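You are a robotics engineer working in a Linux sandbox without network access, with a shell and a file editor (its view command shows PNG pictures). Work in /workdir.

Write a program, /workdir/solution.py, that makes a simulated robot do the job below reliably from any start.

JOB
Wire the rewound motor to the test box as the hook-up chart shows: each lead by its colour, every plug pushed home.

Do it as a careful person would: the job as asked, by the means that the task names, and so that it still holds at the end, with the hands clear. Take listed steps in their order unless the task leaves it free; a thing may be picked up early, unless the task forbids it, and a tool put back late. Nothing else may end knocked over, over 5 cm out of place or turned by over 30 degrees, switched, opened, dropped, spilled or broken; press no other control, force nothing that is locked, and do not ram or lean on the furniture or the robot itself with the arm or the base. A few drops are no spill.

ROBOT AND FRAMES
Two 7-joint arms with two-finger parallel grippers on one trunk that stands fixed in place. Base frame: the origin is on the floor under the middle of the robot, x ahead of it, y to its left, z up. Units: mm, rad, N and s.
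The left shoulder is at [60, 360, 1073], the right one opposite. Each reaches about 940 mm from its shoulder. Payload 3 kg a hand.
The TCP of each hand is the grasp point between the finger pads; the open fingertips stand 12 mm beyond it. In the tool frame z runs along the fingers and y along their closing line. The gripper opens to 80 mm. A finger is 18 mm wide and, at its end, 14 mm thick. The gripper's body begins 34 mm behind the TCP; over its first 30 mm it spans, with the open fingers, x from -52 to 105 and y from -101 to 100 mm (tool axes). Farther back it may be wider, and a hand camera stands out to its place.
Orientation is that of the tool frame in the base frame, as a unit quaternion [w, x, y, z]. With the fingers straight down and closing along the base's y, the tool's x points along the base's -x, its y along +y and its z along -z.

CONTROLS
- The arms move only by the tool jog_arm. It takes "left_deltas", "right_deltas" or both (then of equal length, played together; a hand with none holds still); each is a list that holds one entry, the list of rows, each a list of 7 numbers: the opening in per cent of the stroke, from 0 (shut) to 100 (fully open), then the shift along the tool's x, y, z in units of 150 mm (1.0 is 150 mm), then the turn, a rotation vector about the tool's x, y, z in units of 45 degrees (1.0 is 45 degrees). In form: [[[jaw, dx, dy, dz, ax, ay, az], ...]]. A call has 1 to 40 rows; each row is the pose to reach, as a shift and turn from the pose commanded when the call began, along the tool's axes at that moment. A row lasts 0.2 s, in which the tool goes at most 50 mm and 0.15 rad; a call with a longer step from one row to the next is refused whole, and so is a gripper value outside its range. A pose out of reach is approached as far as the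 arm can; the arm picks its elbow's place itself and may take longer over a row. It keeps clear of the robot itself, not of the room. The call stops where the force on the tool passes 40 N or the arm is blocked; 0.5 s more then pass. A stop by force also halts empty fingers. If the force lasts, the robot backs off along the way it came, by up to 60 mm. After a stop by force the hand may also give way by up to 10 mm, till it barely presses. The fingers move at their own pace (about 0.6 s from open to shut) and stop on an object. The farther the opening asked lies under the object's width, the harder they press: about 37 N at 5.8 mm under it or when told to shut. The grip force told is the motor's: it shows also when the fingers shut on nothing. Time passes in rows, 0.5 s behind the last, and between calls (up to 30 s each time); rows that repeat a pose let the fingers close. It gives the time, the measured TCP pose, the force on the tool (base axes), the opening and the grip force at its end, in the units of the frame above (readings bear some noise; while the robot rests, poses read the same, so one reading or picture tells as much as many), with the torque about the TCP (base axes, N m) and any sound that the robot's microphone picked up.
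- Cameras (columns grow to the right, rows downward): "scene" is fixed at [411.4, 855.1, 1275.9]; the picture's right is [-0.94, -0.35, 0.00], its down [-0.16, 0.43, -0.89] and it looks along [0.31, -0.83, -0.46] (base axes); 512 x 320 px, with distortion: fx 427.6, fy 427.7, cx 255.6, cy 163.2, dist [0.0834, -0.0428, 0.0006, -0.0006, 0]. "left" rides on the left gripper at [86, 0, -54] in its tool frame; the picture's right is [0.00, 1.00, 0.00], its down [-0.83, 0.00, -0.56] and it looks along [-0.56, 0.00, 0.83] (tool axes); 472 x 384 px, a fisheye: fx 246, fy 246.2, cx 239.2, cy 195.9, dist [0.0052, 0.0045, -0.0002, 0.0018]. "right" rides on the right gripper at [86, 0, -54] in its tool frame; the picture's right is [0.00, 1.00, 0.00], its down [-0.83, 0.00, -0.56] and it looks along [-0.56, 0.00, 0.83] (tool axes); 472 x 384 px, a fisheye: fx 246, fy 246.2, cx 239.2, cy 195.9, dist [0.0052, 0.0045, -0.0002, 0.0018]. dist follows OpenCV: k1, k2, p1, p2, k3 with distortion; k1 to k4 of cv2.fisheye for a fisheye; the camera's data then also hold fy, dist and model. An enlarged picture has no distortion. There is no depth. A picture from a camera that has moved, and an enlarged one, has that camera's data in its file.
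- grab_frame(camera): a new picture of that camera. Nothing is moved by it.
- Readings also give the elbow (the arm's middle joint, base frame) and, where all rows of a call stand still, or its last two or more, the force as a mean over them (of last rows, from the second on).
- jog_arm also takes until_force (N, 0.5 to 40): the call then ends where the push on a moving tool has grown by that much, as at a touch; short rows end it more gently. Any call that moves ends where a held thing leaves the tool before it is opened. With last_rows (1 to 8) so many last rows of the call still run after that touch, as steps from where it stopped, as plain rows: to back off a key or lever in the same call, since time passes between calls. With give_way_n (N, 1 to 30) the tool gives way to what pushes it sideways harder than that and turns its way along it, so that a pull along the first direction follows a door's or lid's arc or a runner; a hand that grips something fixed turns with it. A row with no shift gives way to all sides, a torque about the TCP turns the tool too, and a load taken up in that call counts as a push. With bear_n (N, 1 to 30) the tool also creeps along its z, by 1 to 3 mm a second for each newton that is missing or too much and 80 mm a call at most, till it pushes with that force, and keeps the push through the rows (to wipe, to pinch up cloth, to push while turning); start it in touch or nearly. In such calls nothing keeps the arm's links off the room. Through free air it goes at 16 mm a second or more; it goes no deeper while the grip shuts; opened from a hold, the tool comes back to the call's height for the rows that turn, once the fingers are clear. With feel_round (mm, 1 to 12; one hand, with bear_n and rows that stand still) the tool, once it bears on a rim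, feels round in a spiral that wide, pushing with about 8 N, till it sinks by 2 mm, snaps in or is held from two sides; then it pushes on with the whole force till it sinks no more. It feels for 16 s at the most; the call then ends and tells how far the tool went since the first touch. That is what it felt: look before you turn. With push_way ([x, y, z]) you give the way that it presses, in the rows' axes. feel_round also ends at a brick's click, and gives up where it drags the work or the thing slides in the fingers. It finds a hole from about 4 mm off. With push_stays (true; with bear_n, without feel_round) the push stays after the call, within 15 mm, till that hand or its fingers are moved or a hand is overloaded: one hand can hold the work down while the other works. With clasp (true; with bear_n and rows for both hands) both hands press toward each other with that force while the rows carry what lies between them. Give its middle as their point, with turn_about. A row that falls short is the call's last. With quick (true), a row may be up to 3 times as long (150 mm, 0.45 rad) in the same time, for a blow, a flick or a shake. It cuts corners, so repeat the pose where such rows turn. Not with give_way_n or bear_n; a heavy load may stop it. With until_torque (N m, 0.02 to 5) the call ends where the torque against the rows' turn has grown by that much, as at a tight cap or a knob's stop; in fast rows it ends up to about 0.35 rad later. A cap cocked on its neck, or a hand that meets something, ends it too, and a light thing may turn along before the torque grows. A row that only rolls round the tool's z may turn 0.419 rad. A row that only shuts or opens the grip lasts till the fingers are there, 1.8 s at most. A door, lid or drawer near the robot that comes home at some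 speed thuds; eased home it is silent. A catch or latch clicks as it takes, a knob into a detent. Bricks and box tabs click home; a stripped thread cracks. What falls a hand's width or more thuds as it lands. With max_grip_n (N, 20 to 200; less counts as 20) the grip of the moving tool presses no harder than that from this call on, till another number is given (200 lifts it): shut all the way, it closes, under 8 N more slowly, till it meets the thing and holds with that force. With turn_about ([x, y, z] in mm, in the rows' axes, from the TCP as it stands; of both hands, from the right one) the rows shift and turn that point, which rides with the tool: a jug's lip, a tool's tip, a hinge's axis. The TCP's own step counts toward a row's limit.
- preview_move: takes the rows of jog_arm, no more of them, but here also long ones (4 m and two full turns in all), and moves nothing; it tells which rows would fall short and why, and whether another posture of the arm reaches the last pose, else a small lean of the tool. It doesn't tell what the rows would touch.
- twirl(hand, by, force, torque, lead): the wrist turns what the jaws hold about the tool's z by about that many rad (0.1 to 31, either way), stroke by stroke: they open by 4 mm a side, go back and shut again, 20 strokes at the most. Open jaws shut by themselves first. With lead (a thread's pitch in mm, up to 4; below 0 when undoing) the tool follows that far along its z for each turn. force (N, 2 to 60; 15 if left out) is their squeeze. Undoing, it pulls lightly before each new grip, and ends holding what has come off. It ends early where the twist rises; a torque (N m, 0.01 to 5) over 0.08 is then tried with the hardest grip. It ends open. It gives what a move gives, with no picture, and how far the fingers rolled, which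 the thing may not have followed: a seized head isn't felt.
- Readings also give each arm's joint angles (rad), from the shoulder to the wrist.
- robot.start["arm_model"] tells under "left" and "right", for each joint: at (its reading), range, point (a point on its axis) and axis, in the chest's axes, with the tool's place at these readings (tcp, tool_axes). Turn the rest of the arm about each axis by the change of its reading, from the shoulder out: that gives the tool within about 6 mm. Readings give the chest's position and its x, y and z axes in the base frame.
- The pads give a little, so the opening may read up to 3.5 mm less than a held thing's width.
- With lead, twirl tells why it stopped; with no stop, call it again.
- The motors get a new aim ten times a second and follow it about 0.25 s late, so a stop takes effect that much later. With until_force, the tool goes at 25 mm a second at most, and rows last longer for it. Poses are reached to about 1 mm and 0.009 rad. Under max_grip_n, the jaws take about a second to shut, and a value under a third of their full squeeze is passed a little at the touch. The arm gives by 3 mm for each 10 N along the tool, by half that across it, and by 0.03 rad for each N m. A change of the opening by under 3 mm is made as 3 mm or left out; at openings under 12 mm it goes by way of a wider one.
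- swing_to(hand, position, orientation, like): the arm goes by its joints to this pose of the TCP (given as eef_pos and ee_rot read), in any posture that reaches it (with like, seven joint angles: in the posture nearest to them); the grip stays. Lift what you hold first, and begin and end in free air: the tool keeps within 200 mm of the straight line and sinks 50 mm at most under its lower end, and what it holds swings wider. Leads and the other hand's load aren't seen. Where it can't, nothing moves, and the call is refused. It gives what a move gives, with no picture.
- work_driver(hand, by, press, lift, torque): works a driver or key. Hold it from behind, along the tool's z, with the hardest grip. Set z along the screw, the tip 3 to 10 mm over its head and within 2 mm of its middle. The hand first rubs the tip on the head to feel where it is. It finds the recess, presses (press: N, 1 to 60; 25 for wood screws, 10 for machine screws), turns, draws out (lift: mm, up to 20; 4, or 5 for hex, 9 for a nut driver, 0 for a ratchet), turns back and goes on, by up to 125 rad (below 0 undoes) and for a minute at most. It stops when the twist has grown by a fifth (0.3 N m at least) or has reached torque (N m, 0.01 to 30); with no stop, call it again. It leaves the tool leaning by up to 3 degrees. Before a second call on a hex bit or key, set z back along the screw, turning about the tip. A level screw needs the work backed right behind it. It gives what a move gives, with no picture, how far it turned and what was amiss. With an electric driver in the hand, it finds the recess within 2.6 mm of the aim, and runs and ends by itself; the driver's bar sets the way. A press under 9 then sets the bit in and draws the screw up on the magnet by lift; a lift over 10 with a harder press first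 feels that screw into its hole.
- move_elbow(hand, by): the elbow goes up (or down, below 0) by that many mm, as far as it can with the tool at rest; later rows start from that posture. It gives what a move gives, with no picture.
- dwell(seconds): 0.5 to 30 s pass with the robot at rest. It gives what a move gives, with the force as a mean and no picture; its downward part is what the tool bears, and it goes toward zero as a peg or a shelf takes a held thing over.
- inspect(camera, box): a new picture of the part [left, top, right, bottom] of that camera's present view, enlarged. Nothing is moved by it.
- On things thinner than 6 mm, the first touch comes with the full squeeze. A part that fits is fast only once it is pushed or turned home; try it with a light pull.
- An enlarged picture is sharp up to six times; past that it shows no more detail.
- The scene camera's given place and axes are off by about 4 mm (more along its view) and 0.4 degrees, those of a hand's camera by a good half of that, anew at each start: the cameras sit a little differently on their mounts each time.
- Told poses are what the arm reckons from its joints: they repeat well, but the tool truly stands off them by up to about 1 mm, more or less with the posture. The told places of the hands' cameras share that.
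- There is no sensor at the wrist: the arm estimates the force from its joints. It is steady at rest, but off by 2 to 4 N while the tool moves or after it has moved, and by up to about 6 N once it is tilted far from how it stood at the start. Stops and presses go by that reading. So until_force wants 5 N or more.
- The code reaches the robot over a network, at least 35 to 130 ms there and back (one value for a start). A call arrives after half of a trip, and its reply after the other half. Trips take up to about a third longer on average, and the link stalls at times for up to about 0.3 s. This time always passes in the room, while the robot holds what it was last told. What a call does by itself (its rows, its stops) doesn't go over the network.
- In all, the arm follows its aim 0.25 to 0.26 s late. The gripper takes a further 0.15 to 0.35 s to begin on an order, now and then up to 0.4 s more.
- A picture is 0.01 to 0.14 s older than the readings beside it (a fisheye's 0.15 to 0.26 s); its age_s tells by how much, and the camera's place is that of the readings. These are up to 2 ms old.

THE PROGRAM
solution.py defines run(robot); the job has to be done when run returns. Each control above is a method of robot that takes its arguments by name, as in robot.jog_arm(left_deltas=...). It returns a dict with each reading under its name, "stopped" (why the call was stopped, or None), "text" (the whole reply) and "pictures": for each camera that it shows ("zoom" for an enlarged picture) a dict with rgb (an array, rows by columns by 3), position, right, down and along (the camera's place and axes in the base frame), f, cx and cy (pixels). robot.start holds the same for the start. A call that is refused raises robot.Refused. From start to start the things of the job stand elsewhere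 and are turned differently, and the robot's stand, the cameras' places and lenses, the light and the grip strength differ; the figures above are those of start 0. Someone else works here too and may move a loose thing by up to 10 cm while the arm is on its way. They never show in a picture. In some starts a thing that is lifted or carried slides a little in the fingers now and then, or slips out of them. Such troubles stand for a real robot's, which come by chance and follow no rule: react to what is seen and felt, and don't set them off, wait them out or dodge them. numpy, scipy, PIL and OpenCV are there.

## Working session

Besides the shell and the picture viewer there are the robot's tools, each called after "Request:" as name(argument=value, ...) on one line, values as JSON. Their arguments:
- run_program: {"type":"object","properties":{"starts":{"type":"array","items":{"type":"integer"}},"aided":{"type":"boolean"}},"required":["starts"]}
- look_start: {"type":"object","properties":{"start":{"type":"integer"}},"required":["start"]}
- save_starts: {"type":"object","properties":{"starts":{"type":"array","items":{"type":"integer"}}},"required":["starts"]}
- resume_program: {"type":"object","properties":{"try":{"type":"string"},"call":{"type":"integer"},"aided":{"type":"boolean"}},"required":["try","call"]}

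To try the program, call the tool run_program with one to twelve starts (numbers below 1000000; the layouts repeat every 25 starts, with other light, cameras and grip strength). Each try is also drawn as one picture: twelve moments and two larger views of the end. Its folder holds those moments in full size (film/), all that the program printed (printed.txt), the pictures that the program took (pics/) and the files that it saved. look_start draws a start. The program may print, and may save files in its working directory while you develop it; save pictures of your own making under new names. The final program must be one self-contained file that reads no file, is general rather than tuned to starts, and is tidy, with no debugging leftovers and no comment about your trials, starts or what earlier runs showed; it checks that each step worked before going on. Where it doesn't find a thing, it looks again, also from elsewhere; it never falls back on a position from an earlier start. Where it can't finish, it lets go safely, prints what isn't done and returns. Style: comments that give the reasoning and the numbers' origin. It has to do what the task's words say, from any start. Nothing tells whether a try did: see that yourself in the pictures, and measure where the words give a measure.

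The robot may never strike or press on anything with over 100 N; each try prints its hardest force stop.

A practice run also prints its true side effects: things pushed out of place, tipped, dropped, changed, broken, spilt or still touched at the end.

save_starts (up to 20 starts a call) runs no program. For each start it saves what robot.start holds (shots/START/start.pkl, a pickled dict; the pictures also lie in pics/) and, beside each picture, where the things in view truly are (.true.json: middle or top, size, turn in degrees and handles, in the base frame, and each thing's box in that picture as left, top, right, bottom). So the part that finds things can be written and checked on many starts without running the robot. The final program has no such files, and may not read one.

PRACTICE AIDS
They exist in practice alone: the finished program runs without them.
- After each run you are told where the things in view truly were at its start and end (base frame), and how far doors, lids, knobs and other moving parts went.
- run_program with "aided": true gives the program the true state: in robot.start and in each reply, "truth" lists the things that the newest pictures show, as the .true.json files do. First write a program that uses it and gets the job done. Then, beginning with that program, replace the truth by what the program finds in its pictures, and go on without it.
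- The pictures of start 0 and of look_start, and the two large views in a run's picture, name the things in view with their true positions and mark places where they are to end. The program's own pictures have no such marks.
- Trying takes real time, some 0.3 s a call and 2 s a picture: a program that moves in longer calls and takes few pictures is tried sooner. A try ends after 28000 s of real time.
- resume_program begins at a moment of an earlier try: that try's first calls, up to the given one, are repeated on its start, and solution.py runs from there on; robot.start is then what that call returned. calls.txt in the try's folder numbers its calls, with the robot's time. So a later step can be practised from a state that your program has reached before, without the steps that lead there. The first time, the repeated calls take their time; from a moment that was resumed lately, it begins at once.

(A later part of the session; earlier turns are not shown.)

```bash
cd /workdir/dev && cat src/h_job.py
```

```text
# ---------------------------------------------------------------- the job

# The printed hook-up chart (colour: test box, motor), and the sockets' labels from the robot's left to its right.
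CHART = {"red": ("1", "LOW"), "blue": ("2", "MID"), "yellow": ("3", "HIGH"),
         "black": ("N", "COM"), "green": ("C1", "RUN"), "white": ("C2", "AUX")}
LABELS = (("1", "2", "3", "N", "C1", "C2"), ("RUN", "LOW", "COM", "HIGH", "AUX", "MID"))

SCAN_BOX = (104, 0, 374, 270)       # the part of a hand's picture that its fingers leave free
# These follow from the lead's length, and from how its stiff cable arches.
HANG = 305.0                        # from the TCP that holds one plug to the tip of the other, as it hangs
SPAN = 340.0                        # a loose plug can lie no farther than this from its seated partner
SHEDDING = 470.0                    # lifted this high, a lead lets go of one that it was hooked into
LANDING = 350.0                     # from the motor's socket to where the hanging plug is to touch down
# How far from that socket it comes to lie, and the best way there (degrees from straight ahead), for the
# middle sockets and those farther out. Beyond the box's end the cable arches wider; the last two ways part.
RESTING = ((228.0, 110.0), (168.0, 114.0), (150.0, 96.0))


def column(colour, row):
    return LABELS[row].index(CHART[colour][row])


class Job:
    def __init__(self, robot):
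        self.hands = self.left, self.right = Hand(robot, "left"), Hand(robot, "right")
        self.failures = Trouble, robot.Refused
        self.bench = None
        self.last_seen = {}         # by colour: where a loose plug lay
        self.pluggings = {}         # by colour and row: how the plug was put in
        self.misses = []            # picks that failed: the plug's place and the tool's frame
        self.lanes = []             # the ways in which leads were trailed: colour and direction
        self.taken = None           # the hand that took something last, and its pose then

    # ------------------------------------------------------------ looking round

    def survey(self):
        """Finds the boxes, the chart and the leads."""
        left, right = self.hands
        left.line((600, 330, 1010), DOWN, step=45)      # out of the other hand's way
        for x, y in ((660, -70), (700, -150), (620, 20)):
            right.line((x, y, 1020), DOWN, step=45, hold=1, jaw=80)
            view = right.look()
            origin, yaw, fit = find_sockets(view, 760)
            if fit > 0.7:
                break
        else:
            raise Trouble("the two socket boxes are not in sight")
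        # The picture gives the height to 4 mm only; a touch beside the test box's sockets tells it exactly.
        right.line(origin - 22 * X + 45 * Z, jaw=0)
        right.line(right.aim - 28 * Z)
        touched = not right.line(right.aim - 20 * Z, step=2, until_force=6)
        top = right.p[2] - 13.6         # so far the shut fingertips stand beyond the TCP
        log("touch", top, "seen", origin)  #DBG
        right.line(right.aim + 60 * Z)
        if not touched or abs(top - origin[2]) > 9:
            raise Trouble("the test box is not where it seemed to be")
        self.bench = left.bench = right.bench = view.bench = Bench(level(origin) + top * Z, yaw)
        self.park(right)
        left.line(self.bench.origin + (60, 200, 260), hold=1, step=45, jaw=80)
        self.bench.find_chart([view, left.look()])
        for side in (1, -1):
            views = self.scan(self.bench.origin + (70, side * 260, -BOX_HEIGHT))
            for colour in set(CHART) - set(self.last_seen):
                plugs = [plug for plug in find_plugs(self.bench, views, colour) if plug.score > 0.72]
                log("survey", colour, plugs)  #DBG
                if plugs:
                    self.last_seen[colour] = np.mean([plug.middle for plug in plugs[:2]], 0)

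    def park(self, hand):
        hand.travel(np.array([480, hand.sign * 480, self.bench.table + 280]), DOWN, 200)

    def make_room(self, hand):
        """One hand works at a time; the other waits high up on its own side."""
        other = self.left if hand is self.right else self.right
        if other.sign * other.p[1] < 400 or other.p[2] < self.bench.table + 200:
            self.park(other)

    def nearest_first(self, point):
        return sorted(self.hands, key=lambda hand: -hand.sign * self.bench.local(point)[1])

    def scan(self, spot, tilts=(15, 0, -20)):
        """Two pictures of the table round a spot, from 320 mm up and 90 mm apart: enough to tell heights by."""
        for tilt in tilts:      # the more the fingers point outward, the farther the camera sees
            R = turn(Y, tilt) @ DOWN
            # The middle of SCAN_BOX looks 23 degrees off the fingers' direction.
            eye = level(spot) + (self.bench.table + 320) * Z - 320 * np.tan(np.radians(23 - tilt)) * X
            for hand in self.nearest_first(spot):
                first, second = (eye - R @ CAMERA + way * (X + hand.sign * Y) for way in (32, -32))
                if hand.posture(second, R, spare=30) is not None and hand.posture(first, R, spare=20) is not None:
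                    self.make_room(hand)
                    hand.travel(first, R, 200)
                    hand.line(jaw=80, hold=2)
                    views = [hand.look(SCAN_BOX)]
                    hand.line(second, hold=1)
                    views.append(hand.look(SCAN_BOX))
                    self.bench.note_leads(views)
                    return views
        return []

    def search(self, colour, find, sure):
        """Looks for a colour where it was last seen, then all over the table, till a find scores `sure`.

        Gives the pictures with the clearest find, and all that was found in them.
        """
        bench = self.bench
        spots = [bench.origin + (x, y, -BOX_HEIGHT)
                 for x, y in ((60, 260), (60, -260), (30, 0), (180, 30), (60, 520), (60, -520))]
        if colour in self.last_seen:
            spots = [self.last_seen[colour]] + sorted(spots, key=lambda spot: norm(spot - self.last_seen[colour]))
        best, result = 0, ([], [])
        for spot in spots:
            if best < sure and self.within_reach_of_cable(colour, spot):
                views = self.scan(spot)
                found = find(bench, views, colour) if views else []
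                found = [plug for plug in found if self.within_reach_of_cable(colour, plug.middle)]
                log("search", colour, spot, found)  #DBG
                if found and found[0].score > best:
                    best, result = found[0].score, (views, found)
                    self.last_seen[colour] = found[0].middle
        return result

    def within_reach_of_cable(self, colour, point):
        return all(norm(point - self.bench.socket(row, column(colour, row))) < SPAN
                   for row in (TEST, MOTOR) if self.seated(colour, row))

    def seated(self, colour, row):
        return self.bench.plugged[row, column(colour, row)]

    # ------------------------------------------------------------ planning

    def reaches(self, hand, plug, grip):
        """The posture in which the hand takes a plug so, if there is one and the way down to it is free."""
        p, R = grip.pose(plug, self.bench.floor(plug.middle))
        if all(fits(self.bench, p + rise * Z, R, grip.opening + 6, 4) for rise in (0, 25, 50)):
            if hand.posture(p + 90 * Z, R, roll=grip.roll) is not None:
                return hand.posture(p, R, roll=grip.roll)

    def choose_grip(self, hands, plugs, grips, views, clutter):
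        """The plainest way to take one of the plugs: hand, plug and grip.

        Leads may cover the share `clutter` of the strip that a finger sweeps; a cable covers a fifth, a plug half.
        The costs are scaled so that a cable under a finger, a miss and 25 degrees of skew each count about 1.
        """
        def cost(plug, grip):
            p, R = grip.pose(plug, self.bench.floor(plug.middle))
            points = p + np.array([(x, side * y, FINGERTIP - 3) for x in (-8, -4, 0, 4, 8) for side in (-1, 1)
                                   for y in np.linspace(4, grip.opening / 2 + 15, 12)]) @ R.T
            off = norm(np.cross(points - plug.middle, plug.axis))
            # What covers a place in only one picture is a cable in the air.
            seen = [np.min([view.sample(view.likeness(colour), points) for view in views], 0)
                    * (colour != plug.colour or off > 12) for colour in CHART]
            covered = 2 * np.max(seen, 0)[off > 7].mean()
            # After a miss, another plug is preferred; else another turn of the hand, or a narrower opening.
            tried = sum(grip.opening / 20 + (norm(rotvec(R.T @ R_then)) < 0.1)
                        for at, R_then in self.misses if norm(at - plug.middle) < 12)
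            doubt = 5 * (1 - plug.score) + 4 * abs(plug.axis[2])
            return grip.cost + 6 * covered + 1 - abs(R[2, 2]) + doubt + tried if covered < clutter else np.inf

        best, choice = np.inf, None
        for least, plug, grip in sorted(((cost(p, g), p, g) for p in plugs for g in grips), key=lambda option: option[0]):
            for hand in hands:
                q = self.reaches(hand, plug, grip) if least < best - 0.3 else None
                if q is not None and least + 0.5 * hand.strain(q) < best:
                    best, choice = least + 0.5 * hand.strain(q), (hand, plug, grip)
        return choice

    def plan_lean(self, hand, grip, row, col):
        """Which way the hand leans while it plugs in: toward the robot, and to its shoulder if it must."""
        socket = self.bench.socket(row, col)
        if row == MOTOR and hand.sign * (col - 2.5) > 1:      # it would trail the lead through the others
            return None
        for yaw in ((19, 10, 0, 30, 40) if row == MOTOR else (0, 10, 19)):
            lean = heading(180 - hand.sign * yaw)
            R = upright(grip.axis, lean)
            p = socket + (grip.reach - 6) * Z + 9 * lean
            if fits(self.bench, p, R, 12, 0, (row, col)) and hand.posture(p, R, spare=25) is not None:
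                return lean

    def resting_places(self, colour, side, trailed):
        """Places for a lead's second plug while its first is in the motor's socket, with the way there; the best first."""
        bench, col = self.bench, column(colour, MOTOR)
        distance, liked = RESTING[int(abs(col - 2.5))]
        distance, veer = (distance, 20) if trailed else (max(distance, 200), 0)     # the arching cable turns a trailed plug
        angles = np.arange(80, 121 if trailed else 137, 4.0)        # between the chart and the bench's front edge
        foot = level(bench.socket(MOTOR, col)) + (bench.table + BODY_RADIUS) * Z
        ways = heading(side * angles)
        spots, lanes = foot + distance * ways, foot + ways[:, None] * np.arange(distance - 30, LANDING, 15)[:, None]
        room = bench.free_room(lanes, colour)
        # Room counts up to what the fingers need beside other leads, and the palm beside fixed things.
        worth = np.minimum(room[:, :5].min(1), 45) + 0.4 * np.minimum(room, 35).mean(1)
        worth += np.minimum(bench.clearance(spots), 70) - 1.2 * np.abs(angles - liked)
        worth -= sum(40 * (norm(ways - way) < 0.15) for lead, way in self.lanes if lead == colour)      # tried before
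        return [(Plug(colour, spots[k], heading(side * (angles[k] + veer))), ways[k]) for k in np.argsort(-worth)]

    def open_places(self, colour, near):
        """Places in the open for a plug of a lead that is loose at both ends; roomy and near ones first."""
        bench = self.bench
        spots = (bench.origin + grid(-90, 151, -460, 461, BODY_RADIUS - BOX_HEIGHT, 30.0)).reshape(-1, 3)
        room = np.minimum(bench.free_room(spots, colour), bench.clearance(spots) - 20)
        order = np.argsort(0.05 * norm(spots - near) - np.minimum(room, 65))
        return [Plug(colour, spots[k], heading(yaw)) for k in order[:60] if room[k] > 35 for yaw in (-90.0, 90.0, 0.0)]

    # ------------------------------------------------------------ picking and putting down

    def pick(self, hand, plug, grip, firmly=False):
        """Takes a loose plug. Gives its tip and axis in the tool frame."""
        floor = self.bench.floor(plug.middle)
        p, R = grip.pose(plug, floor)
        log("   pick", hand.side, plug, grip)  #DBG
        self.misses.append((plug.middle, R))
        self.make_room(hand)
        hand.jaw = grip.opening
        hand.travel(p + 50 * Z, R, 200, grip.roll)
        for k in range(3):      # close up, the aim is set right; and someone may have moved the plug meanwhile
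            seen = refit_plug(hand.zoom([plug.at(-15), plug.at(75)], 15), plug)
            log("   close", seen)  #DBG
            if seen.score < (0.45 if k else 0.6):
                raise Trouble(f"the {plug.colour} plug is not where it was seen")
            moved, plug = norm(seen.middle - plug.middle), seen
            p, R = grip.pose(plug, floor)
            hand.line(p + 14 * Z, R, step=5, hold=1, until_force=12)
            if moved < 3 and k > 0:
                break
        # The fingertips go down onto the table. The force is only an estimate, so one stop may be a false one.
        for _ in range(2):
            if hand.line(p - 1.5 * Z, R, step=2, until_force=8) or hand.p[2] < p[2] + 1:
                break
        if hand.p[2] > p[2] + (2.5 if firmly else 6):
            raise Trouble(f"something lies under the fingers beside the {plug.colour} plug")
        hand.grip(0)
        log("   gripped", hand.width, "z", hand.p[2] - p[2], hand.q)  #DBG
        if not (on_body(hand) if plug.probes is PLUG_PROBES else 1 < hand.width < 5):       # a cable is 4 mm thick
            hand.grip(grip.opening)
            raise Trouble(f"the fingers did not close on the {plug.colour} lead alone")
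        self.misses.pop()
        self.taken = hand, p, R, grip
        axis = unit(plug.axis @ hand.R * (1, 0, 1)) if grip.skew == 0 else grip.axis
        tip = ((plug.at(grip.reach) - hand.p) @ hand.R + grip.reach * axis) * (1, 0, 1)
        log("   prior", tip, axis)  #DBG
        return tip, axis

    def put_down(self, hand, p, R, grip):
        hand.travel(p + 20 * Z, R, 110, grip.roll)
        hand.line(p + 1.5 * Z, step=4, until_force=8)
        hand.grip(24)

    def recover(self):
        """After a step that failed: what a hand holds goes back to where it lay, or else down where it is."""
        for hand in self.hands:
            if hand.jaw == 0:
                if hand.width > 1 and self.taken and self.taken[0] is hand:
                    try:
                        self.put_down(*self.taken)
                    except self.failures:
                        hand.line(level(hand.aim) + (self.bench.table + 20) * Z, step=5, until_force=8)
                hand.grip(24)

    def trail(self, plugging, colour):
        """Carries the first plug to the motor's box so that the second comes to lie where it can be taken."""
        hand, bench = plugging.hand, self.bench
        places = self.resting_places(colour, hand.sign, trailed=True)
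        place, way = next(((place, way) for place, way in places
                           if any(self.reaches(hand, place, grip) is not None for grip in SQUARE.variants(30)[::2])), places[0])
        self.last_seen[colour] = place.middle
        self.lanes.append((colour, way))
        hand.rise(bench.table + SHEDDING)
        # The cable leaves the hand on its far side, and hangs about 55 mm beyond the TCP.
        landing = level(plugging.socket) + LANDING * way - 55 * X + bench.table * Z
        hand.travel(landing + (HANG + 30) * Z, DOWN, HANG + 17)
        # Let down slowly, the swinging plug first touches at the middle of its swing, and stays there.
        # Then it is tipped over, and dragged the last way, which lines it up. The lower the hand
        # stays, the farther from the boxes the plug is left; so it passes in front of the seated plugs.
        R, before = plugging.attitude(), plugging.socket - 28 * X
        low = plugging.free_height(before + 170 * way, before + 14 * Z, R)
        end = level(before) + low * Z - R @ plugging.tip
        log("   rest", place, "way", np.degrees(np.arctan2(way[1], way[0])), "low", low - bench.origin[2])  #DBG
        for p, R_there, step in ((landing + (HANG - 30) * Z - 20 * way, DOWN, 3), (end + 170 * way, R, 18), (end, R, 15)):
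            if not hand.line(p, R_there, step):
                raise Trouble(f"the hand was stopped as it carried the {colour} lead")
        log("   trailed", hand.p - end, hand.q)  #DBG

    def draw_out(self, hand, colour):
        """Lays a lead that hangs from the hand straight on the table, beside the boxes."""
        lanes = self.bench.origin + grid(-60, 101, 200, 451, -BOX_HEIGHT, 20.0) * (1, hand.sign, 1)
        lane = lanes[np.minimum(self.bench.free_room(lanes, colour), 60).mean(1).argmax()]
        hand.travel(lane[0] + (HANG + 30) * Z, DOWN, HANG + 17)
        hand.line(lane[-4] + 90 * Z, step=12)
        hand.line(lane[-1] + 30 * Z, step=12)
        hand.grip(24)
        self.last_seen[colour] = lane[5]

    # ------------------------------------------------------------ the steps for one lead

    def seat(self, plugging, colour):
        """Carries a held plug to its socket and pushes it home."""
        for fussy in (True, True, False):       # carried anew, its own cable falls another way
            if plugging.row == MOTOR:
                self.trail(plugging, colour)
            else:
                R = plugging.attitude()
                plugging.hand.travel(plugging.socket + 70 * Z - 15 * X - R @ plugging.tip, R, 110)
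            if plugging.run(fussy):
                return
        raise Trouble("the plug did not go home")

    def plug_in(self, hand, plug, grip, row, lean):
        plugging = Plugging(hand, row, column(plug.colour, row), lean, *self.pick(hand, plug, grip, firmly=True))
        self.pluggings[plug.colour, row] = plugging, self.taken
        self.seat(plugging, plug.colour)

    def unplug(self, colour, row):
        """Pulls a plug out, and carries it over the loose one, which would catch on other leads if it were dragged."""
        plugging, taken = self.pluggings[colour, row]
        self.make_room(plugging.hand)
        plugging.undo()
        self.taken = taken
        plugging.hand.travel(level(self.last_seen[colour]) + (self.bench.table + LOOP_HEIGHT) * Z, DOWN, 130)
        return plugging

    def lay_again(self, colour):
        """The second plug can't be taken: the first comes out again, and the lead is trailed another way."""
        log("   lay again", colour)  #DBG
        self.seat(self.unplug(colour, MOTOR), colour)

    def fetch_by_cable(self, colour):
        """Neither plug can be taken: the lead is lifted by its cable and drawn out."""
        views, stretches = self.search(colour, find_cable, 0.4)
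        stretches += [Plug(colour, s.middle, -s.axis, s.score, s.probes) for s in stretches]
        choice = self.choose_grip(self.hands, stretches, CABLE_GRIPS, views, 0.5)
        if not choice:
            raise Trouble(f"no part of the {colour} lead is within reach")
        self.pick(*choice)
        self.draw_out(choice[0], colour)

    def advance(self, colour, finish):
        """One step with a lead; tells if it is done.

        Without `finish`, it is done when it is in the motor's box and its other plug lies ready to be taken.
        """
        if self.seated(colour, TEST):
            if not self.seated(colour, MOTOR):      # that end has been pulled out: the lead is begun anew
                self.last_seen[colour] = self.bench.socket(MOTOR, column(colour, MOTOR))
                self.draw_out(self.unplug(colour, TEST).hand, colour)
            return self.seated(colour, TEST)
        row, wanted = (TEST, SQUARE) if self.seated(colour, MOTOR) else (MOTOR, LEANING)
        log("=====", colour, row, finish)  #DBG
        views, plugs = self.search(colour, find_plugs, 0.74)
        leans = {hand: self.plan_lean(hand, wanted, row, column(colour, row)) for hand in self.hands}
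        able = [hand for hand in self.hands if leans[hand] is not None]
        if not able:
            raise Trouble(f"no hand gets at the {colour} lead's socket")
        # Two plugs that lie against each other share their misses.
        missed = {plug: sum(norm(at - plug.middle) < 25 for at, _ in self.misses) for plug in plugs}
        choice = self.choose_grip(able, [plug for plug in plugs if missed[plug] < 2], wanted.variants(30), views, 0.13)
        if choice:
            if row == TEST and not finish:
                log("   ready", choice[0].side, choice[1:])  #DBG
                return True
            self.plug_in(*choice, row, leans[choice[0]])
            return row == TEST
        choice = self.choose_grip(self.hands, [plug for plug in plugs if missed[plug] < 3], ANY_GRIPS, views, 0.35)
        if not (choice and self.move(*choice, row, wanted, able)):
            (self.lay_again if row == TEST else self.fetch_by_cable)(colour)
        return False

    def move(self, hand, plug, grip, row, wanted, able):
        """Lays a plug where one of the `able` hands can take it with the `wanted` grip; tells if there is such a place."""
        straight = Grip(grip.angle, grip.reach)
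        if row == TEST:
            places = [place for place, _ in self.resting_places(plug.colour, hand.sign, trailed=False)]
        else:
            places = self.open_places(plug.colour, plug.middle)
        for place in places:
            handy = any(self.reaches(other, place, wanted) is not None for other in able)
            if handy and self.reaches(hand, place, straight) is not None:
                log("   move to", place)  #DBG
                self.pick(hand, plug, grip)
                self.last_seen[plug.colour] = place.middle
                self.put_down(hand, *straight.pose(place, self.bench.table), straight)
                return True
        return False

    # ------------------------------------------------------------ the whole job

    def work_on(self, colour, finish):
        for _ in range(7):
            try:
                if self.advance(colour, finish):
                    return
            except self.failures as trouble:
                print(f"With the {colour} lead, {trouble}; looking again.")
                self.recover()

    def wire(self):
        """From the middle outward, so that the hand never passes a seated plug's cable on its way in.

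        A finished lead falls into a loop toward the side that it came from, and would cover the motor's
        outer sockets. So the four outer leads go into the motor's box first, and are finished from the top down.
        """
        leads = sorted(CHART, key=lambda colour: abs(column(colour, MOTOR) - 2.4))
        for group in (leads[:2], leads[2:]):
            for colour in group:
                if not self.seated(colour, MOTOR):
                    self.work_on(colour, finish=False)
            for colour in reversed(group):
                self.work_on(colour, finish=True)

    def check(self):
        """Tells if each socket still holds its plug. The look is aslant: from above, a black plug is like a bare collar."""
        bench = self.bench
        views = self.scan(bench.origin + (80, 0, -BOX_HEIGHT), tilts=(-12,))
        bare = np.array([[[emptiness(view, bench.socket(row, col)) for col in range(6)] for row in (TEST, MOTOR)]
                         for view in views])
        log("check", bare[0].ravel(), bare[1].ravel(), [hand.heard.count("pop") for hand in self.hands])  #DBG
        # A cable may hide a collar in one picture. But a plug pops as it comes out; if none did, both must agree.
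        popped = any("pop" in hand.heard for hand in self.hands)
        bench.plugged &= (bare.max(0) if popped else bare.min(0)) < 0.7
        return bench.plugged.all()

    def clear_hands(self):
        """Puts down what is still held, and takes both hands away."""
        for step in (self.recover, lambda: self.park(self.left), lambda: self.park(self.right)):
            try:
                step()
            except self.failures as trouble:
                print(f"As the hands were cleared, {trouble}.")

    def report(self):
        missing = [f"the {colour} lead in socket {CHART[colour][row]}" for colour in CHART for row in (TEST, MOTOR)
                   if not self.seated(colour, row)]
        print("Not done: " + ", ".join(missing) + "." if missing else "All twelve plugs have snapped home.")
```

Request:
run_program(starts=[84,55,57,60])

```text
start 84: the program ran to its end; ended at 1874 s after 986 calls; force stops 0; side effects: none; picture: runs/045_start84/film.png
truly, at the start (base frame, mm): red test lead middle [693.0, 185.0, 722.0]; red plug middle [622.0, 106.0, 726.0], turned 2.0 degrees; red plug middle [660.0, 85.0, 726.0], turned 123.0 degrees; blue test lead middle [666.0, -407.0, 723.0]; blue plug middle [617.0, -314.0, 726.0], turned -175.0 degrees; blue plug middle [659.0, -302.0, 726.0], turned 127.0 degrees; yellow test lead middle [759.0, 246.0, 724.0]; yellow plug middle [732.0, 145.0, 726.0], turned -15.0 degrees; yellow plug middle [775.0, 141.0, 726.0], turned 1.0 degrees; black test lead middle [749.0, -403.0, 723.0]; black plug middle [735.0, -299.0, 726.0], turned 165.0 degrees; black plug middle [778.0, -302.0, 726.0], turned 5.0 degrees; green test lead middle [827.0, 213.0, 722.0]; green plug middle [828.0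, 107.0, 726.0], turned 20.0 degrees; green plug middle [871.0, 118.0, 726.0], turned -178.0 degrees; white test lead middle [825.0, -411.0, 723.0]
truly, at the end (base frame, mm): red test lead middle [789.0, 13.0, 796.0]; red plug middle [812.0, -40.0, 772.0], turned 171.0 degrees; red plug middle [697.0, 0.0, 772.0], turned -59.0 degrees; blue test lead middle [754.0, -145.0, 811.0]; blue plug middle [812.0, -200.0, 772.0], turned 28.0 degrees; blue plug middle [697.0, -40.0, 772.0], turned -134.0 degrees; yellow test lead middle [782.0, -142.0, 820.0]; yellow plug middle [697.0, -80.0, 772.0], turned 16.0 degrees; yellow plug middle [812.0, -120.0, 772.0], turned 27.0 degrees; black test lead middle [780.0, -135.0, 832.0]; black plug middle [812.0, -80.0, 772.0], turned 25.0 degrees; black plug middle [697.0, -120.0, 772.0], turned -154.0 degrees; green test lead middle [772.0, -83.0, 832.0]; green plug middle [812.0, 0.0, 772.0], turned 162.0 degrees; green plug middle [697.0, -160.0, 772.0], turned -101.0 degrees; white test lead middle [791.0, -214.0, 815.0]
0.09 -0.18 -0.09  0.33  0.01] q 3.26 tip [-35.86  -2.43   6.35]
   hole touch [-0.65 -0.07 -1.43] tip moved [-0.23 -0.13 -0.12] tilt [-0.   -0.01 -1.  ] reach 37.3
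   poke 0 0 [-0.16 -0.11 -4.19] [ 0.1 -0.6  4.2]
   steepen 0
   press 14 0 [ -0.36  -0.11 -11.14] [ 0.2 -0.4 11.2] 11.3
    heard: snap
   press 18 0 [ -0.25  -0.33 -14.33] [-2.5 -0.2 12.3] 11.3
   press 20 1 [ -0.36  -0.31 -15.81] [ 0.4 -0.3 20.7] 11.3
   press 22 2 [ -1.26  -0.11 -16.29] [-0.6 -0.5 22.3] 11.3
   DATA right 0 sized [ -1.91  -0.18 -17.72] touch [ -1.26  -0.11 -16.29] leap 4.85
===== red 0 True
   picture 174 left t 1777.2
   picture 175 left t 1779.0
search red [737.06 110.79 724.3 ] [<red [737.6 108.3 724.3] yaw 133 dip -0 s 0.93>]
   pick left <red [737.6 108.3 724.3] yaw 133 dip -0 s 0.93> <grip -90 skew 0 open 26>
   picture 176 left t 1791.7
   close <red [736.2 107.1 724.3] yaw 133 dip -0 s 0.97>
   picture 177 left t 1794.3
   close <red [736.5 107.3 724.3] yaw 133 dip -0 s 0.96>
   gripped 11.1 z 0.2 [ 0.08  1.1   0.38  1.3  -0.47  0.82 -3.38]
   prior [-38.75   0.     7.73] [-1. -0.  0.]
   picture 178 left t 1812.8
   picture 179 left t 1814.8
   picture 180 left t 1816.7
   held [-0.63 -0.83  0.04  1.46  0.18  0.  ] q 4.22 tip [-38.11   0.73   6.78]
   picture 181 left t 1819.8
   socket [-1.19 -1.65  4.42] clear 0.58
   stopped left [689.2  -4.4 797.5] stopped in row 14 (left hand): the force on the tool changed by as much as was asked; the commanded pose now lies on the row's line, as far along as the tool got [-4.2  2.2  1.5]
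   picture 182 left t 1824.4
   held [ 0.15 -0.06 -0.   -0.   -0.45  0.  ] q 2.89 tip [-38.27   1.06   6.78]
   hole touch [-1.49 -0.02 -3.3 ] tip moved [-0.    0.34 -0.15] tilt [ 0.    0.01 -1.  ] reach 39.2
   poke 0 0 [-0.2  -0.11 -4.51] [0.1 0.1 4.5]
   steepen 0
   press 14 0 [ -0.02   0.14 -10.96] [-2.3  0.6 10.2] 11.1
   press 18 0 [ -0.13   0.08 -12.34] [-1.2  0.9 16.1] 11.1
    heard: snap
   press 20 1 [ -0.12  -0.05 -15.84] [-1.2  2.2 14.5] 11.1
   press 22 2 [ -0.94   0.16 -16.59] [-1.1  2.2 22.9] 11.3
   press 24 3 [ -1.35   0.26 -16.87] [-2.9  2.3 21.9] 11.3
   DATA left 0 sized [ -2.83   0.24 -20.17] touch [ -1.35   0.26 -16.87] leap 4.87
   picture 183 left t 1866.8
   picture 184 left t 1868.5
check [0.32 0.24 0.21 0.22 0.12 0.12 0.21 0.16 0.21 0.31 0.05 0.23] [0.19 0.17 0.22 0.16 0.12 0.13 0.22 0.13 0.28 0.11 0.48 0.21] [0, 0]
All twelve plugs have snapped home.
DONE 12 [[1, 1, 1, 1, 1, 1], [1, 1, 1, 1, 1, 1]] 1873.2 1874.1

start 55: the program ran to its end; ended at 1256 s after 668 calls; force stops 0; side effects: none; picture: runs/045_start55/film.png
truly, at the start (base frame, mm): red test lead middle [608.0, 188.0, 722.0]; red plug middle [563.0, 93.0, 726.0], turned -7.0 degrees; red plug middle [606.0, 83.0, 726.0], turned 155.0 degrees; blue test lead middle [563.0, -463.0, 723.0]; blue plug middle [575.0, -359.0, 726.0], turned 150.0 degrees; blue plug middle [617.0, -373.0, 726.0], turned 93.0 degrees; yellow test lead middle [727.0, 227.0, 722.0]; yellow plug middle [678.0, 133.0, 726.0], turned -11.0 degrees; yellow plug middle [720.0, 122.0, 726.0], turned 160.0 degrees; black test lead middle [710.0, -428.0, 723.0]; black plug middle [669.0, -331.0, 726.0], turned -179.0 degrees; black plug middle [712.0, -323.0, 726.0], turned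 20.0 degrees; green test lead middle [801.0, 191.0, 722.0]; green plug middle [825.0, 87.0, 726.0], turned 36.0 degrees; green plug middle [864.0, 107.0, 726.0], turned -164.0 degrees; white test lead middle [799.0, -447.0, 723.0]
truly, at the end (base frame, mm): red test lead middle [737.0, 4.0, 788.0]; red plug middle [762.0, -40.0, 772.0], turned 161.0 degrees; red plug middle [647.0, 0.0, 772.0], turned -59.0 degrees; blue test lead middle [722.0, -120.0, 838.0]; blue plug middle [762.0, -200.0, 772.0], turned 15.0 degrees; blue plug middle [647.0, -40.0, 772.0], turned -63.0 degrees; yellow test lead middle [725.0, -72.0, 838.0]; yellow plug middle [762.0, -120.0, 772.0], turned 154.0 degrees; yellow plug middle [647.0, -80.0, 772.0], turned 12.0 degrees; black test lead middle [733.0, -135.0, 819.0]; black plug middle [762.0, -80.0, 772.0], turned 12.0 degrees; black plug middle [647.0, -120.0, 772.0], turned 179.0 degrees; green test lead middle [726.0, -89.0, 837.0]; green plug middle [762.0, 0.0, 772.0], turned 154.0 degrees; green plug middle [647.0, -160.0, 772.0], turned -111.0 degrees; white test lead middle [739.0, -200.0, 791.0]
  5.13]
   hole touch [-0.94 -0.08 -2.38] tip moved [ 0.24  0.15 -0.15] tilt [ 0. -0. -1.] reach 41.2
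   poke 0 0 [ 0.36 -0.13 -4.47] [-0.1 -0.2  2.5]
   steepen 0
   press 14 0 [  0.15   0.   -10.41] [ 0.9  0.9 12. ] 11.0
   press 18 0 [  0.13   0.02 -11.49] [ 2.9  1.8 17.7] 11.0
   press 20 1 [ -0.28   0.07 -13.29] [ 1.   2.2 17.8] 11.0
    heard: snap
   press 22 2 [ -0.41   0.22 -16.1 ] [-0.5  0.5 17.7] 11.0
   press 24 3 [ -1.46  -0.13 -16.41] [-0.9 -0.2 28.1] 11.2
   DATA right 0 sized [ -2.4   -0.21 -18.79] touch [ -1.46  -0.13 -16.41] leap 4.61
===== red 0 True
   picture 118 left t 1155.5
   picture 119 left t 1157.3
search red [697.6  111.65 724.9 ] [<red [701.3 106.6 724.9] yaw 134 dip -0 s 0.93>]
   pick left <red [701.3 106.6 724.9] yaw 134 dip -0 s 0.93> <grip -90 skew 0 open 26>
   picture 120 left t 1170.0
   close <red [698.6 104.  724.9] yaw 134 dip -0 s 0.96>
   picture 121 left t 1172.6
   close <red [698.8 104.2 724.9] yaw 134 dip -0 s 0.95>
   gripped 11.0 z -0.8 [ 0.11  0.99  0.33  1.51 -0.42  0.7  -3.33]
   prior [-39.01   0.     6.45] [-1.    0.   -0.01]
   picture 122 left t 1191.4
   picture 123 left t 1193.3
   picture 124 left t 1195.3
   held [-0.34 -1.44  1.63 -0.98  0.21  0.01] q 3.92 tip [-38.66   1.32   5.45]
   picture 125 left t 1198.6
   socket [3.63 0.18 2.59] clear 0.68
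   stopped left [640.2  -3.  799. ] stopped in row 14 (left hand): the force on the tool changed by as much as was asked; the commanded pose now lies on the row's line, as far along as the tool got [-1.7 -1.4  1.1]
   picture 126 left t 1203.2
   held [ 0.13  0.03 -0.16 -0.09 -0.    0.  ] q 2.53 tip [-38.79   1.3    5.67]
   hole touch [-0.49  0.02 -1.32] tip moved [-0.21 -0.03 -0.13] tilt [-0.  0. -1.] reach 40.1
   poke 0 0 [-0.72  0.05 -4.21] [-2.7 -1.3  3.4]
   steepen 0
   press 14 0 [ -0.65   0.13 -10.48] [-0.7 -1.2 12.3] 11.3
   press 18 0 [ -0.6   -0.07 -11.48] [ 0.7 -2.1 16.9] 11.3
   press 20 1 [ -0.8   -0.   -12.27] [ 1.6 -1.7 19.9] 11.3
    heard: snap
   press 22 2 [ -0.6   -0.19 -15.77] [-1.   0.8 13.7] 11.2
   press 24 3 [ -0.63   0.01 -16.22] [ 0.9 -0.5 26.9] 11.3
   DATA left 0 sized [ -1.12   0.03 -17.54] touch [ -0.63   0.01 -16.22] leap 4.29
   picture 127 right t 1249.0
   picture 128 right t 1250.8
check [0.25 0.3  0.31 0.11 0.26 0.35 0.2  0.12 0.2  0.24 0.34 0.2 ] [0.19 0.1  0.17 0.17 0.19 0.23 0.23 0.15 0.29 0.13 0.26 0.24] [0, 0]
All twelve plugs have snapped home.
DONE 12 [[1, 1, 1, 1, 1, 1], [1, 1, 1, 1, 1, 1]] 1252.1 1255.9

start 57: the program ran to its end; ended at 1411 s after 756 calls; force stops 3, the hardest at 77 N; side effects: none; picture: runs/045_start57/film.png
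truly, at the start (base frame, mm): red test lead middle [536.0, 359.0, 722.0]; red plug middle [570.0, 260.0, 726.0], turned -149.0 degrees; red plug middle [608.0, 283.0, 726.0], turned -150.0 degrees; blue test lead middle [574.0, -314.0, 723.0]; blue plug middle [545.0, -213.0, 726.0], turned 173.0 degrees; blue plug middle [589.0, -210.0, 726.0], turned 116.0 degrees; yellow test lead middle [742.0, 279.0, 722.0]; yellow plug middle [676.0, 197.0, 726.0], turned -23.0 degrees; yellow plug middle [715.0, 177.0, 726.0], turned 145.0 degrees; black test lead middle [675.0, -348.0, 723.0]; black plug middle [650.0, -246.0, 726.0], turned 172.0 degrees; black plug middle [694.0, -245.0, 726.0], turned 10.0 degrees; green test lead middle [892.0, 244.0, 722.0]; green plug middle [848.0, 149.0, 726.0], turned -7.0 degrees; green plug middle [891.0, 139.0, 726.0], turned 161.0 degrees; white test lead middle [794.0, -359.0, 723.0]
truly, at the end (base frame, mm): red test lead middle [737.0, 104.0, 789.0]; red plug middle [762.0, 60.0, 772.0], turned 153.0 degrees; red plug middle [647.0, 100.0, 772.0], turned -47.0 degrees; blue test lead middle [723.0, -15.0, 838.0]; blue plug middle [762.0, -100.0, 772.0], turned 10.0 degrees; blue plug middle [647.0, 60.0, 772.0], turned -83.0 degrees; yellow test lead middle [729.0, 29.0, 830.0]; yellow plug middle [762.0, -20.0, 772.0], turned 168.0 degrees; yellow plug middle [647.0, 20.0, 772.0], turned -6.0 degrees; black test lead middle [730.0, -32.0, 826.0]; black plug middle [762.0, 20.0, 772.0], turned 18.0 degrees; black plug middle [647.0, -20.0, 772.0], turned -157.0 degrees; green test lead middle [718.0, 30.0, 841.0]; green plug middle [762.0, 100.0, 772.0], turned 171.0 degrees; green plug middle [647.0, -60.0, 772.0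], turned -104.0 degrees; white test lead middle [737.0, -119.0, 818.0]
   3.9 18. ] 11.2
    heard: snap
   press 20 1 [ -0.73  -0.25 -15.6 ] [-0.8  3.4 13.9] 11.3
   press 22 2 [ -1.45  -0.11 -17.86] [-2.2  2.2 19.8] 11.2
   press 24 3 [ -2.11  -0.41 -19.94] [-4.   1.8 17.1] 11.0
   stopped right [642.2 -99.7 772.5] stopped in row 19 (right hand): the force on the tool passed its limit at 77 N (the readings are from after the stop); the commanded pose is now the measured one [ 3.2  2.4 -9.5]
   press 26 4 [ -0.52  -0.09 -26.45] [ 0.4  0.1 -5.5] 11.2
   DATA right 0 sized [ -1.37  -0.13 -28.44] touch [ -0.52  -0.09 -26.45] leap 5.17
===== red 0 True
   picture 133 left t 1316.8
   picture 134 left t 1318.4
search red [691.6  211.37 724.7 ] [<red [692.2 210.  724.7] yaw 131 dip -0 s 0.95>]
   pick left <red [692.2 210.  724.7] yaw 131 dip -0 s 0.95> <grip -90 skew 0 open 26>
   picture 135 left t 1330.0
   close <red [691.4 209.2 724.7] yaw 131 dip -0 s 0.97>
   picture 136 left t 1332.6
   close <red [691.7 209.5 724.7] yaw 131 dip -0 s 0.95>
   gripped 11.3 z -0.4 [-0.35  1.03  0.65  1.67 -0.86  0.76 -3.27]
   prior [-38.8   -0.     7.17] [-1. -0.  0.]
   picture 137 left t 1351.0
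   picture 138 left t 1352.7
   picture 139 left t 1354.6
   held [2.2  0.05 0.25 0.9  0.44 0.  ] q 3.45 tip [-40.99  -0.32   6.35]
   picture 140 left t 1358.0
   socket [-0.62 -2.53  1.64] clear 0.57
   stopped left [640.1  96.4 799.2] stopped in row 13 (left hand): the force on the tool changed by as much as was asked; the commanded pose now lies on the row's line, as far along as the tool got [ 0.9 -2.6 -1.6]
   picture 141 left t 1362.3
   held [-2.34  0.04  0.89  0.15 -0.55  0.  ] q 2.55 tip [-38.64   0.01   5.41]
   hole touch [0.13 0.   0.31] tip moved [0.98 0.29 2.34] tilt [ 0.    0.01 -1.  ] reach 40.5
   poke 0 0 [-0.08  0.52 -4.12] [-0.3 -0.2  3.7]
   steepen 0
   press 14 0 [ -0.27   0.35 -10.45] [-0.7  0.5 10.9] 11.3
   press 18 0 [ -0.47   0.35 -12.75] [-0.8 -0.5 14.6] 11.3
    heard: snap
   press 20 1 [ -0.48   0.25 -15.73] [-3.1  0.1 13. ] 11.3
   press 22 2 [ -1.09   0.21 -18.79] [-4.7  1.7 19.6] 11.3
   press 24 3 [ -0.59   0.15 -21.4 ] [-3.7  0.9 20.3] 11.3
   DATA left 0 sized [ -0.46   0.16 -21.08] touch [ -0.59   0.15 -21.4 ] leap 5.28
   picture 142 left t 1404.9
   picture 143 left t 1406.6
check [0.27 0.24 0.14 0.2  0.15 0.13 0.16 0.28 0.76 0.24 0.09 0.18] [0.24 0.19 0.23 0.15 0.11 0.11 0.2  0.15 0.31 0.15 0.42 0.19] [0, 0]
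All twelve plugs have snapped home.
DONE 12 [[1, 1, 1, 1, 1, 1], [1, 1, 1, 1, 1, 1]] 1410.5 1411.3

start 60: the program ran to its end; ended at 1375 s after 737 calls; force stops 0; side effects: none; picture: runs/045_start60/film.png
truly, at the start (base frame, mm): red test lead middle [536.0, 134.0, 722.0]; red plug middle [572.0, 35.0, 726.0], turned -149.0 degrees; red plug middle [609.0, 58.0, 726.0], turned -149.0 degrees; blue test lead middle [599.0, -460.0, 723.0]; blue plug middle [562.0, -361.0, 726.0], turned 173.0 degrees; blue plug middle [605.0, -356.0, 726.0], turned 176.0 degrees; yellow test lead middle [744.0, 129.0, 722.0]; yellow plug middle [674.0, 51.0, 726.0], turned -24.0 degrees; yellow plug middle [712.0, 29.0, 726.0], turned 136.0 degrees; black test lead middle [650.0, -487.0, 724.0]; black plug middle [651.0, -382.0, 726.0], turned 170.0 degrees; black plug middle [694.0, -390.0, 726.0], turned 166.0 degrees; green test lead middle [816.0, 220.0, 723.0]; green plug middle [750.0, 137.0, 726.0], turned -159.0 degrees; green plug middle [790.0, 118.0, 726.0], turned 125.0 degrees; white test lead middle [750.0, -496.0, 723.0]
truly, at the end (base frame, mm): red test lead middle [742.0, -42.0, 792.0]; red plug middle [647.0, -50.0, 772.0], turned 136.0 degrees; red plug middle [762.0, -90.0, 772.0], turned 152.0 degrees; blue test lead middle [727.0, -158.0, 829.0]; blue plug middle [762.0, -250.0, 772.0], turned 12.0 degrees; blue plug middle [647.0, -90.0, 772.0], turned -64.0 degrees; yellow test lead middle [742.0, -115.0, 811.0]; yellow plug middle [762.0, -170.0, 772.0], turned 144.0 degrees; yellow plug middle [647.0, -130.0, 772.0], turned 7.0 degrees; black test lead middle [741.0, -184.0, 810.0]; black plug middle [762.0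, -130.0, 772.0], turned 10.0 degrees; black plug middle [647.0, -170.0, 772.0], turned -171.0 degrees; green test lead middle [735.0, -156.0, 828.0]; green plug middle [647.0, -210.0, 772.0], turned 135.0 degrees; green plug middle [762.0, -50.0, 772.0], turned 168.0 degrees; white test lead middle [739.0, -251.0, 790.0]
  held [-0.19 -0.22  0.03 -0.01  0.1   0.  ] q 2.97 tip [-44.6    1.67   4.64]
   hole touch [-1.27  0.06 -3.08] tip moved [0.02 0.16 0.19] tilt [-0. -0. -1.] reach 43.3
   poke 0 0 [ 0.12 -0.1  -4.46] [-0.6  0.1  4.8]
   steepen 0
   press 14 0 [ -0.3   -0.25 -10.81] [ 1.1  0.2 13.4] 11.1
   press 18 0 [ -0.68  -0.11 -11.29] [ 0.2 -0.4 17.8] 11.1
   press 20 1 [ -0.36  -0.22 -14.41] [ 0.6 -0.9 15.3] 11.3
    heard: snap
   press 22 2 [ -1.19  -0.05 -16.48] [-1.6 -1.1 19.1] 11.3
   press 24 3 [ -1.08  -0.32 -18.86] [-2.4 -2.3 17.7] 11.3
   press 26 4 [ -0.34  -0.32 -23.95] [-4.2 -3.  17.6] 11.1
   DATA right 0 sized [ -1.61  -0.26 -27.03] touch [ -0.34  -0.32 -23.95] leap 5.2
===== red 0 True
   picture 132 left t 1286.4
   picture 133 left t 1288.2
search red [688.88 118.04 724.6 ] [<red [733.4 109.  724.6] yaw 125 dip -0 s 0.95>]
   pick left <red [733.4 109.  724.6] yaw 125 dip -0 s 0.95> <grip -90 skew 0 open 26>
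   picture 134 left t 1300.6
   close <red [733.  108.7 724.6] yaw 124 dip -0 s 0.93>
   picture 135 left t 1303.3
   close <red [733.4 109.  724.6] yaw 125 dip -0 s 0.95>
   gripped 11.3 z 0.7 [-0.11  1.19  0.66  1.31 -0.8   0.91 -3.38]
   prior [-39.36   0.     8.06] [-1. -0. -0.]
   picture 136 left t 1322.0
   picture 137 left t 1323.9
   picture 138 left t 1326.1
   held [-1.31 -0.94 -1.16  0.8   0.51  0.01] q 4.3 tip [-38.05   0.61   8.73]
   picture 139 left t 1329.4
   socket [-1.48  1.19  5.74] clear 0.66
   stopped left [640.  -54.  798.9] stopped in row 15 (left hand): the force on the tool changed by as much as was asked; the commanded pose now lies on the row's line, as far along as the tool got [-0.3  0.6 -1.5]
   picture 140 left t 1334.2
   held [ 0.12 -0.17  0.12 -0.07 -0.13  0.02] q 2.75 tip [-38.16   0.86   8.65]
   hole touch [-1.6   0.06 -3.48] tip moved [ 0.08  0.25 -0.11] tilt [-0.  0. -1.] reach 40.3
   poke 0 0 [ 0.    0.49 -4.74] [ 2.2 -0.2  2.5]
   steepen 0
   press 14 0 [ -0.02   0.62 -11.96] [2.7 0.1 9.3] 11.3
    heard: snap
   press 18 0 [ -0.32   0.59 -15.93] [ 1.3  0.4 13.4] 11.3
   press 20 1 [ -0.94   0.62 -16.28] [ 0.8 -0.2 19.8] 11.3
   DATA left 0 sized [ -2.54   0.68 -19.75] touch [ -0.94   0.62 -16.28] leap 7.29
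   picture 141 right t 1370.2
   picture 142 right t 1371.8
check [0.21 0.32 0.34 0.17 0.23 0.19 0.19 0.16 0.84 0.08 0.19 0.17] [0.19 0.14 0.08 0.17 0.2  0.17 0.19 0.24 0.47 0.09 0.32 0.21] [0, 0]
All twelve plugs have snapped home.
DONE 12 [[1, 1, 1, 1, 1, 1], [1, 1, 1, 1, 1, 1]] 1373.2 1375.4
```

```bash
cd /workdir/dev && grep -n -B14 -A3 "passed its limit\|blocked" ../runs/045_start57/printed.txt | grep -v picture | cut -c1-220; cat lg2.sh
```

```text
181-   stopped right [639.3 -24.  800.8] stopped in row 14 (right hand): the force on the tool changed by as much as was asked; the commanded pose now lies on the row's line, as far along as the tool got [ 3.7  0.6 -4.2]
183-   held [-1.5  -0.1   1.13  0.04  0.27  0.  ] q 2.35 tip [-39.35   0.26   3.27]
184-   hole touch [-0.35 -0.02 -0.81] tip moved [ 1.16 -0.05  1.5 ] tilt [ 0. -0. -1.] reach 42.1
185-   poke 0 0 [ 0.14  0.1  -4.4 ] [0.5 1.5 4.6]
186-   steepen 0
187-   press 14 0 [  0.06   0.29 -10.97] [ 3.6  2.9 11.5] 11.2
188-   press 18 0 [ -0.3    0.18 -13.15] [-0.9  1.4 14.7] 11.2
189-    heard: snap
190-   press 20 1 [ -0.4   -0.01 -15.95] [-0.   2.3 16.6] 11.2
191-   press 22 2 [ -0.81   0.31 -17.23] [ 0.6  2.1 18.9] 11.3
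192-   press 24 3 [ -1.22   0.15 -20.02] [-2.3  2.1 18.5] 11.3
193-   press 26 4 [  0.66   0.4  -26.02] [-8.1 -0.8 19.6] 11.5
194-   DATA right 0 sized [  0.31   0.39 -26.84] touch [  0.66   0.4  -26.02] leap 4.98
195:   stopped right [639.8 -19.8 774.3] stopped in row 1 (right hand): the force on the tool passed its limit at 40 N (the readings are from after the stop); the commanded pose is now the measured one [-0.1  3.3 -5.9]
196-===== red 1 False
--
362-   stopped right [639.1  56.3 799.1] stopped in row 17 (right hand): the force on the tool changed by as much as was asked; the commanded pose now lies on the row's line, as far along as the tool got [ 4.9  1.3 -3.7]
364-   held [-0.6   0.3   0.4   0.02  0.35  0.01] q 2.5 tip [-38.22  -0.11   4.06]
365-   hole touch [-1.04 -0.05 -2.45] tip moved [ 0.42 -0.52  0.6 ] tilt [ 0.   -0.01 -1.  ] reach 40.4
366-    miss [-0.92 -0.72 -1.49] [ 4.1  2.4 11.2]
367-    miss [-1.82 -0.82 -0.89] [ 2.7  1.8 10. ]
368-   poke 1.15 0 [-0.42 -0.06 -4.69] [-1.3  1.1  4.4]
369-   steepen 0
370-   press 14 0 [ -0.34  -0.17 -11.06] [-1.2  3.5 12.2] 11.3
371-   press 18 0 [ -0.54  -0.12 -12.25] [-0.   3.6 16.5] 11.3
372-    heard: snap
373-   press 20 1 [ -0.34   0.08 -16.15] [-2.  -0.1 13.6] 11.3
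374-   press 22 2 [ -0.96   0.12 -17.81] [-1.7 -1.2 19.5] 11.3
375-   press 24 3 [ -0.87  -0.08 -20.1 ] [-2.3  1.5 20. ] 11.3
376:   stopped right [640.7  60.4 773.6] stopped in row 20 (right hand): the force on the tool passed its limit at 49 N (the readings are from after the stop); the commanded pose is now the measured one [10.3  0.5  4.2]
377-   press 26 4 [  0.32   0.   -25.56] [-7.4  0.7  7.7] 11.3
378-   DATA right 0 sized [ -0.72  -0.05 -28.01] touch [  0.32   0.   -25.56] leap 5.08
379-===== green 0 True
--
426-   socket [ 0.36 -2.03  3.54] clear 0.58
427-   stopped right [ 639.8 -104.9  798.9] stopped in row 12 (right hand): the force on the tool changed by as much as was asked; the commanded pose now lies on the row's line, as far along as the tool got [ 3.7  1.6 -2
429-   held [-0.07  0.1   0.2   0.11 -0.17  0.  ] q 3.02 tip [-38.69   0.21   4.53]
430-   hole touch [-0.84 -0.04 -1.99] tip moved [0.27 0.01 0.07] tilt [ 0.  0. -1.] reach 40.2
431-   poke 0 0 [-0.04 -0.16 -3.86] [3.1 2.9 2.8]
432-   steepen 0
433-   press 14 0 [ -0.41  -0.36 -10.43] [ 2.8  4.2 10.2] 11.2
434-   press 18 0 [ -0.64  -0.31 -12.08] [-0.   3.9 18. ] 11.2
435-    heard: snap
436-   press 20 1 [ -0.73  -0.25 -15.6 ] [-0.8  3.4 13.9] 11.3
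437-   press 22 2 [ -1.45  -0.11 -17.86] [-2.2  2.2 19.8] 11.2
438-   press 24 3 [ -2.11  -0.41 -19.94] [-4.   1.8 17.1] 11.0
439:   stopped right [642.2 -99.7 772.5] stopped in row 19 (right hand): the force on the tool passed its limit at 77 N (the readings are from after the stop); the commanded pose is now the measured one [ 3.2  2.4 -9.5]
440-   press 26 4 [ -0.52  -0.09 -26.45] [ 0.4  0.1 -5.5] 11.2
441-   DATA right 0 sized [ -1.37  -0.13 -28.44] touch [ -0.52  -0.09 -26.45] leap 5.17
442-===== red 0 True
#!/bin/bash
# events only: lg2.sh run_dir_prefix [from] [to]
f=$(ls -d /workdir/runs/$1*/ | head -1)printed.txt
python3 - $f <<'P' | cut -c1-${W:-150} | sed -n "${2:-1},${3:-400}p"
import sys,re
n=0; out=[]; miss=0; press=0; socks=[]; lastpress=''
for l in open(sys.argv[1]):
    l=re.sub(r' +',' ',l.strip()).replace('[ ','[').replace(' ]',']'); l=re.sub(r' dip -?0 ',' ',l)
    w=l.split(' ')[0]
    if w=='picture': n=int(l.split()[1]); continue
    if w in('prior','survey','grid','touch','held','close','trailed','gripped','steepen') or l.startswith('heard: snap'): continue
    if w=='stopped':
        if 'changed by as much' in l: continue
        l=re.sub(r'stopped in row.*hand\): ','',l)
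    if w=='socket': socks.append(l.split()[-1]); continue
    if w=='hole': hole=l; continue
    if w=='miss': miss+=1; continue
    if w=='poke': continue
    if w=='press': press+=1; lastpress=l.split()[1]; continue
    if w=='DATA':
        l=f"IN {l.split()[1]} clear {','.join(socks)} misses {miss} press {lastpress} err {l[l.index('touch')+6:]} reach {hole.split()[-1]}"; miss=press=0; socks=[]
    if w=='search': l=re.sub(r'^search (\w+) \[.*?\] ',r's ',l); l=re.sub(r'<\w+ ','<',l); l=re.sub(r'\.\d*( |\])(?=[-\d ]|$)',r'\1',l)
    if w in('pick','rest','ready','move'): l=re.sub(r'(\d)\.\d*( |\])',r'\1\2',l)
    if w=='With' and (miss or socks): l+=f' (misses {miss}, clear {socks})'; miss=0; socks=[]
    if w=='=====': print(); print(f'[{n}]',l[6:],end=' | ')
    elif w in('With','check','DONE','stopped','heard:','swing','lay','Traceback'): print(f'\n    [{n}] !',l,end=' ')
    elif w in('IN',): print(f'\n    [{n}]',l,end='')
    else: print(l,end=' | ')
print()
P
```

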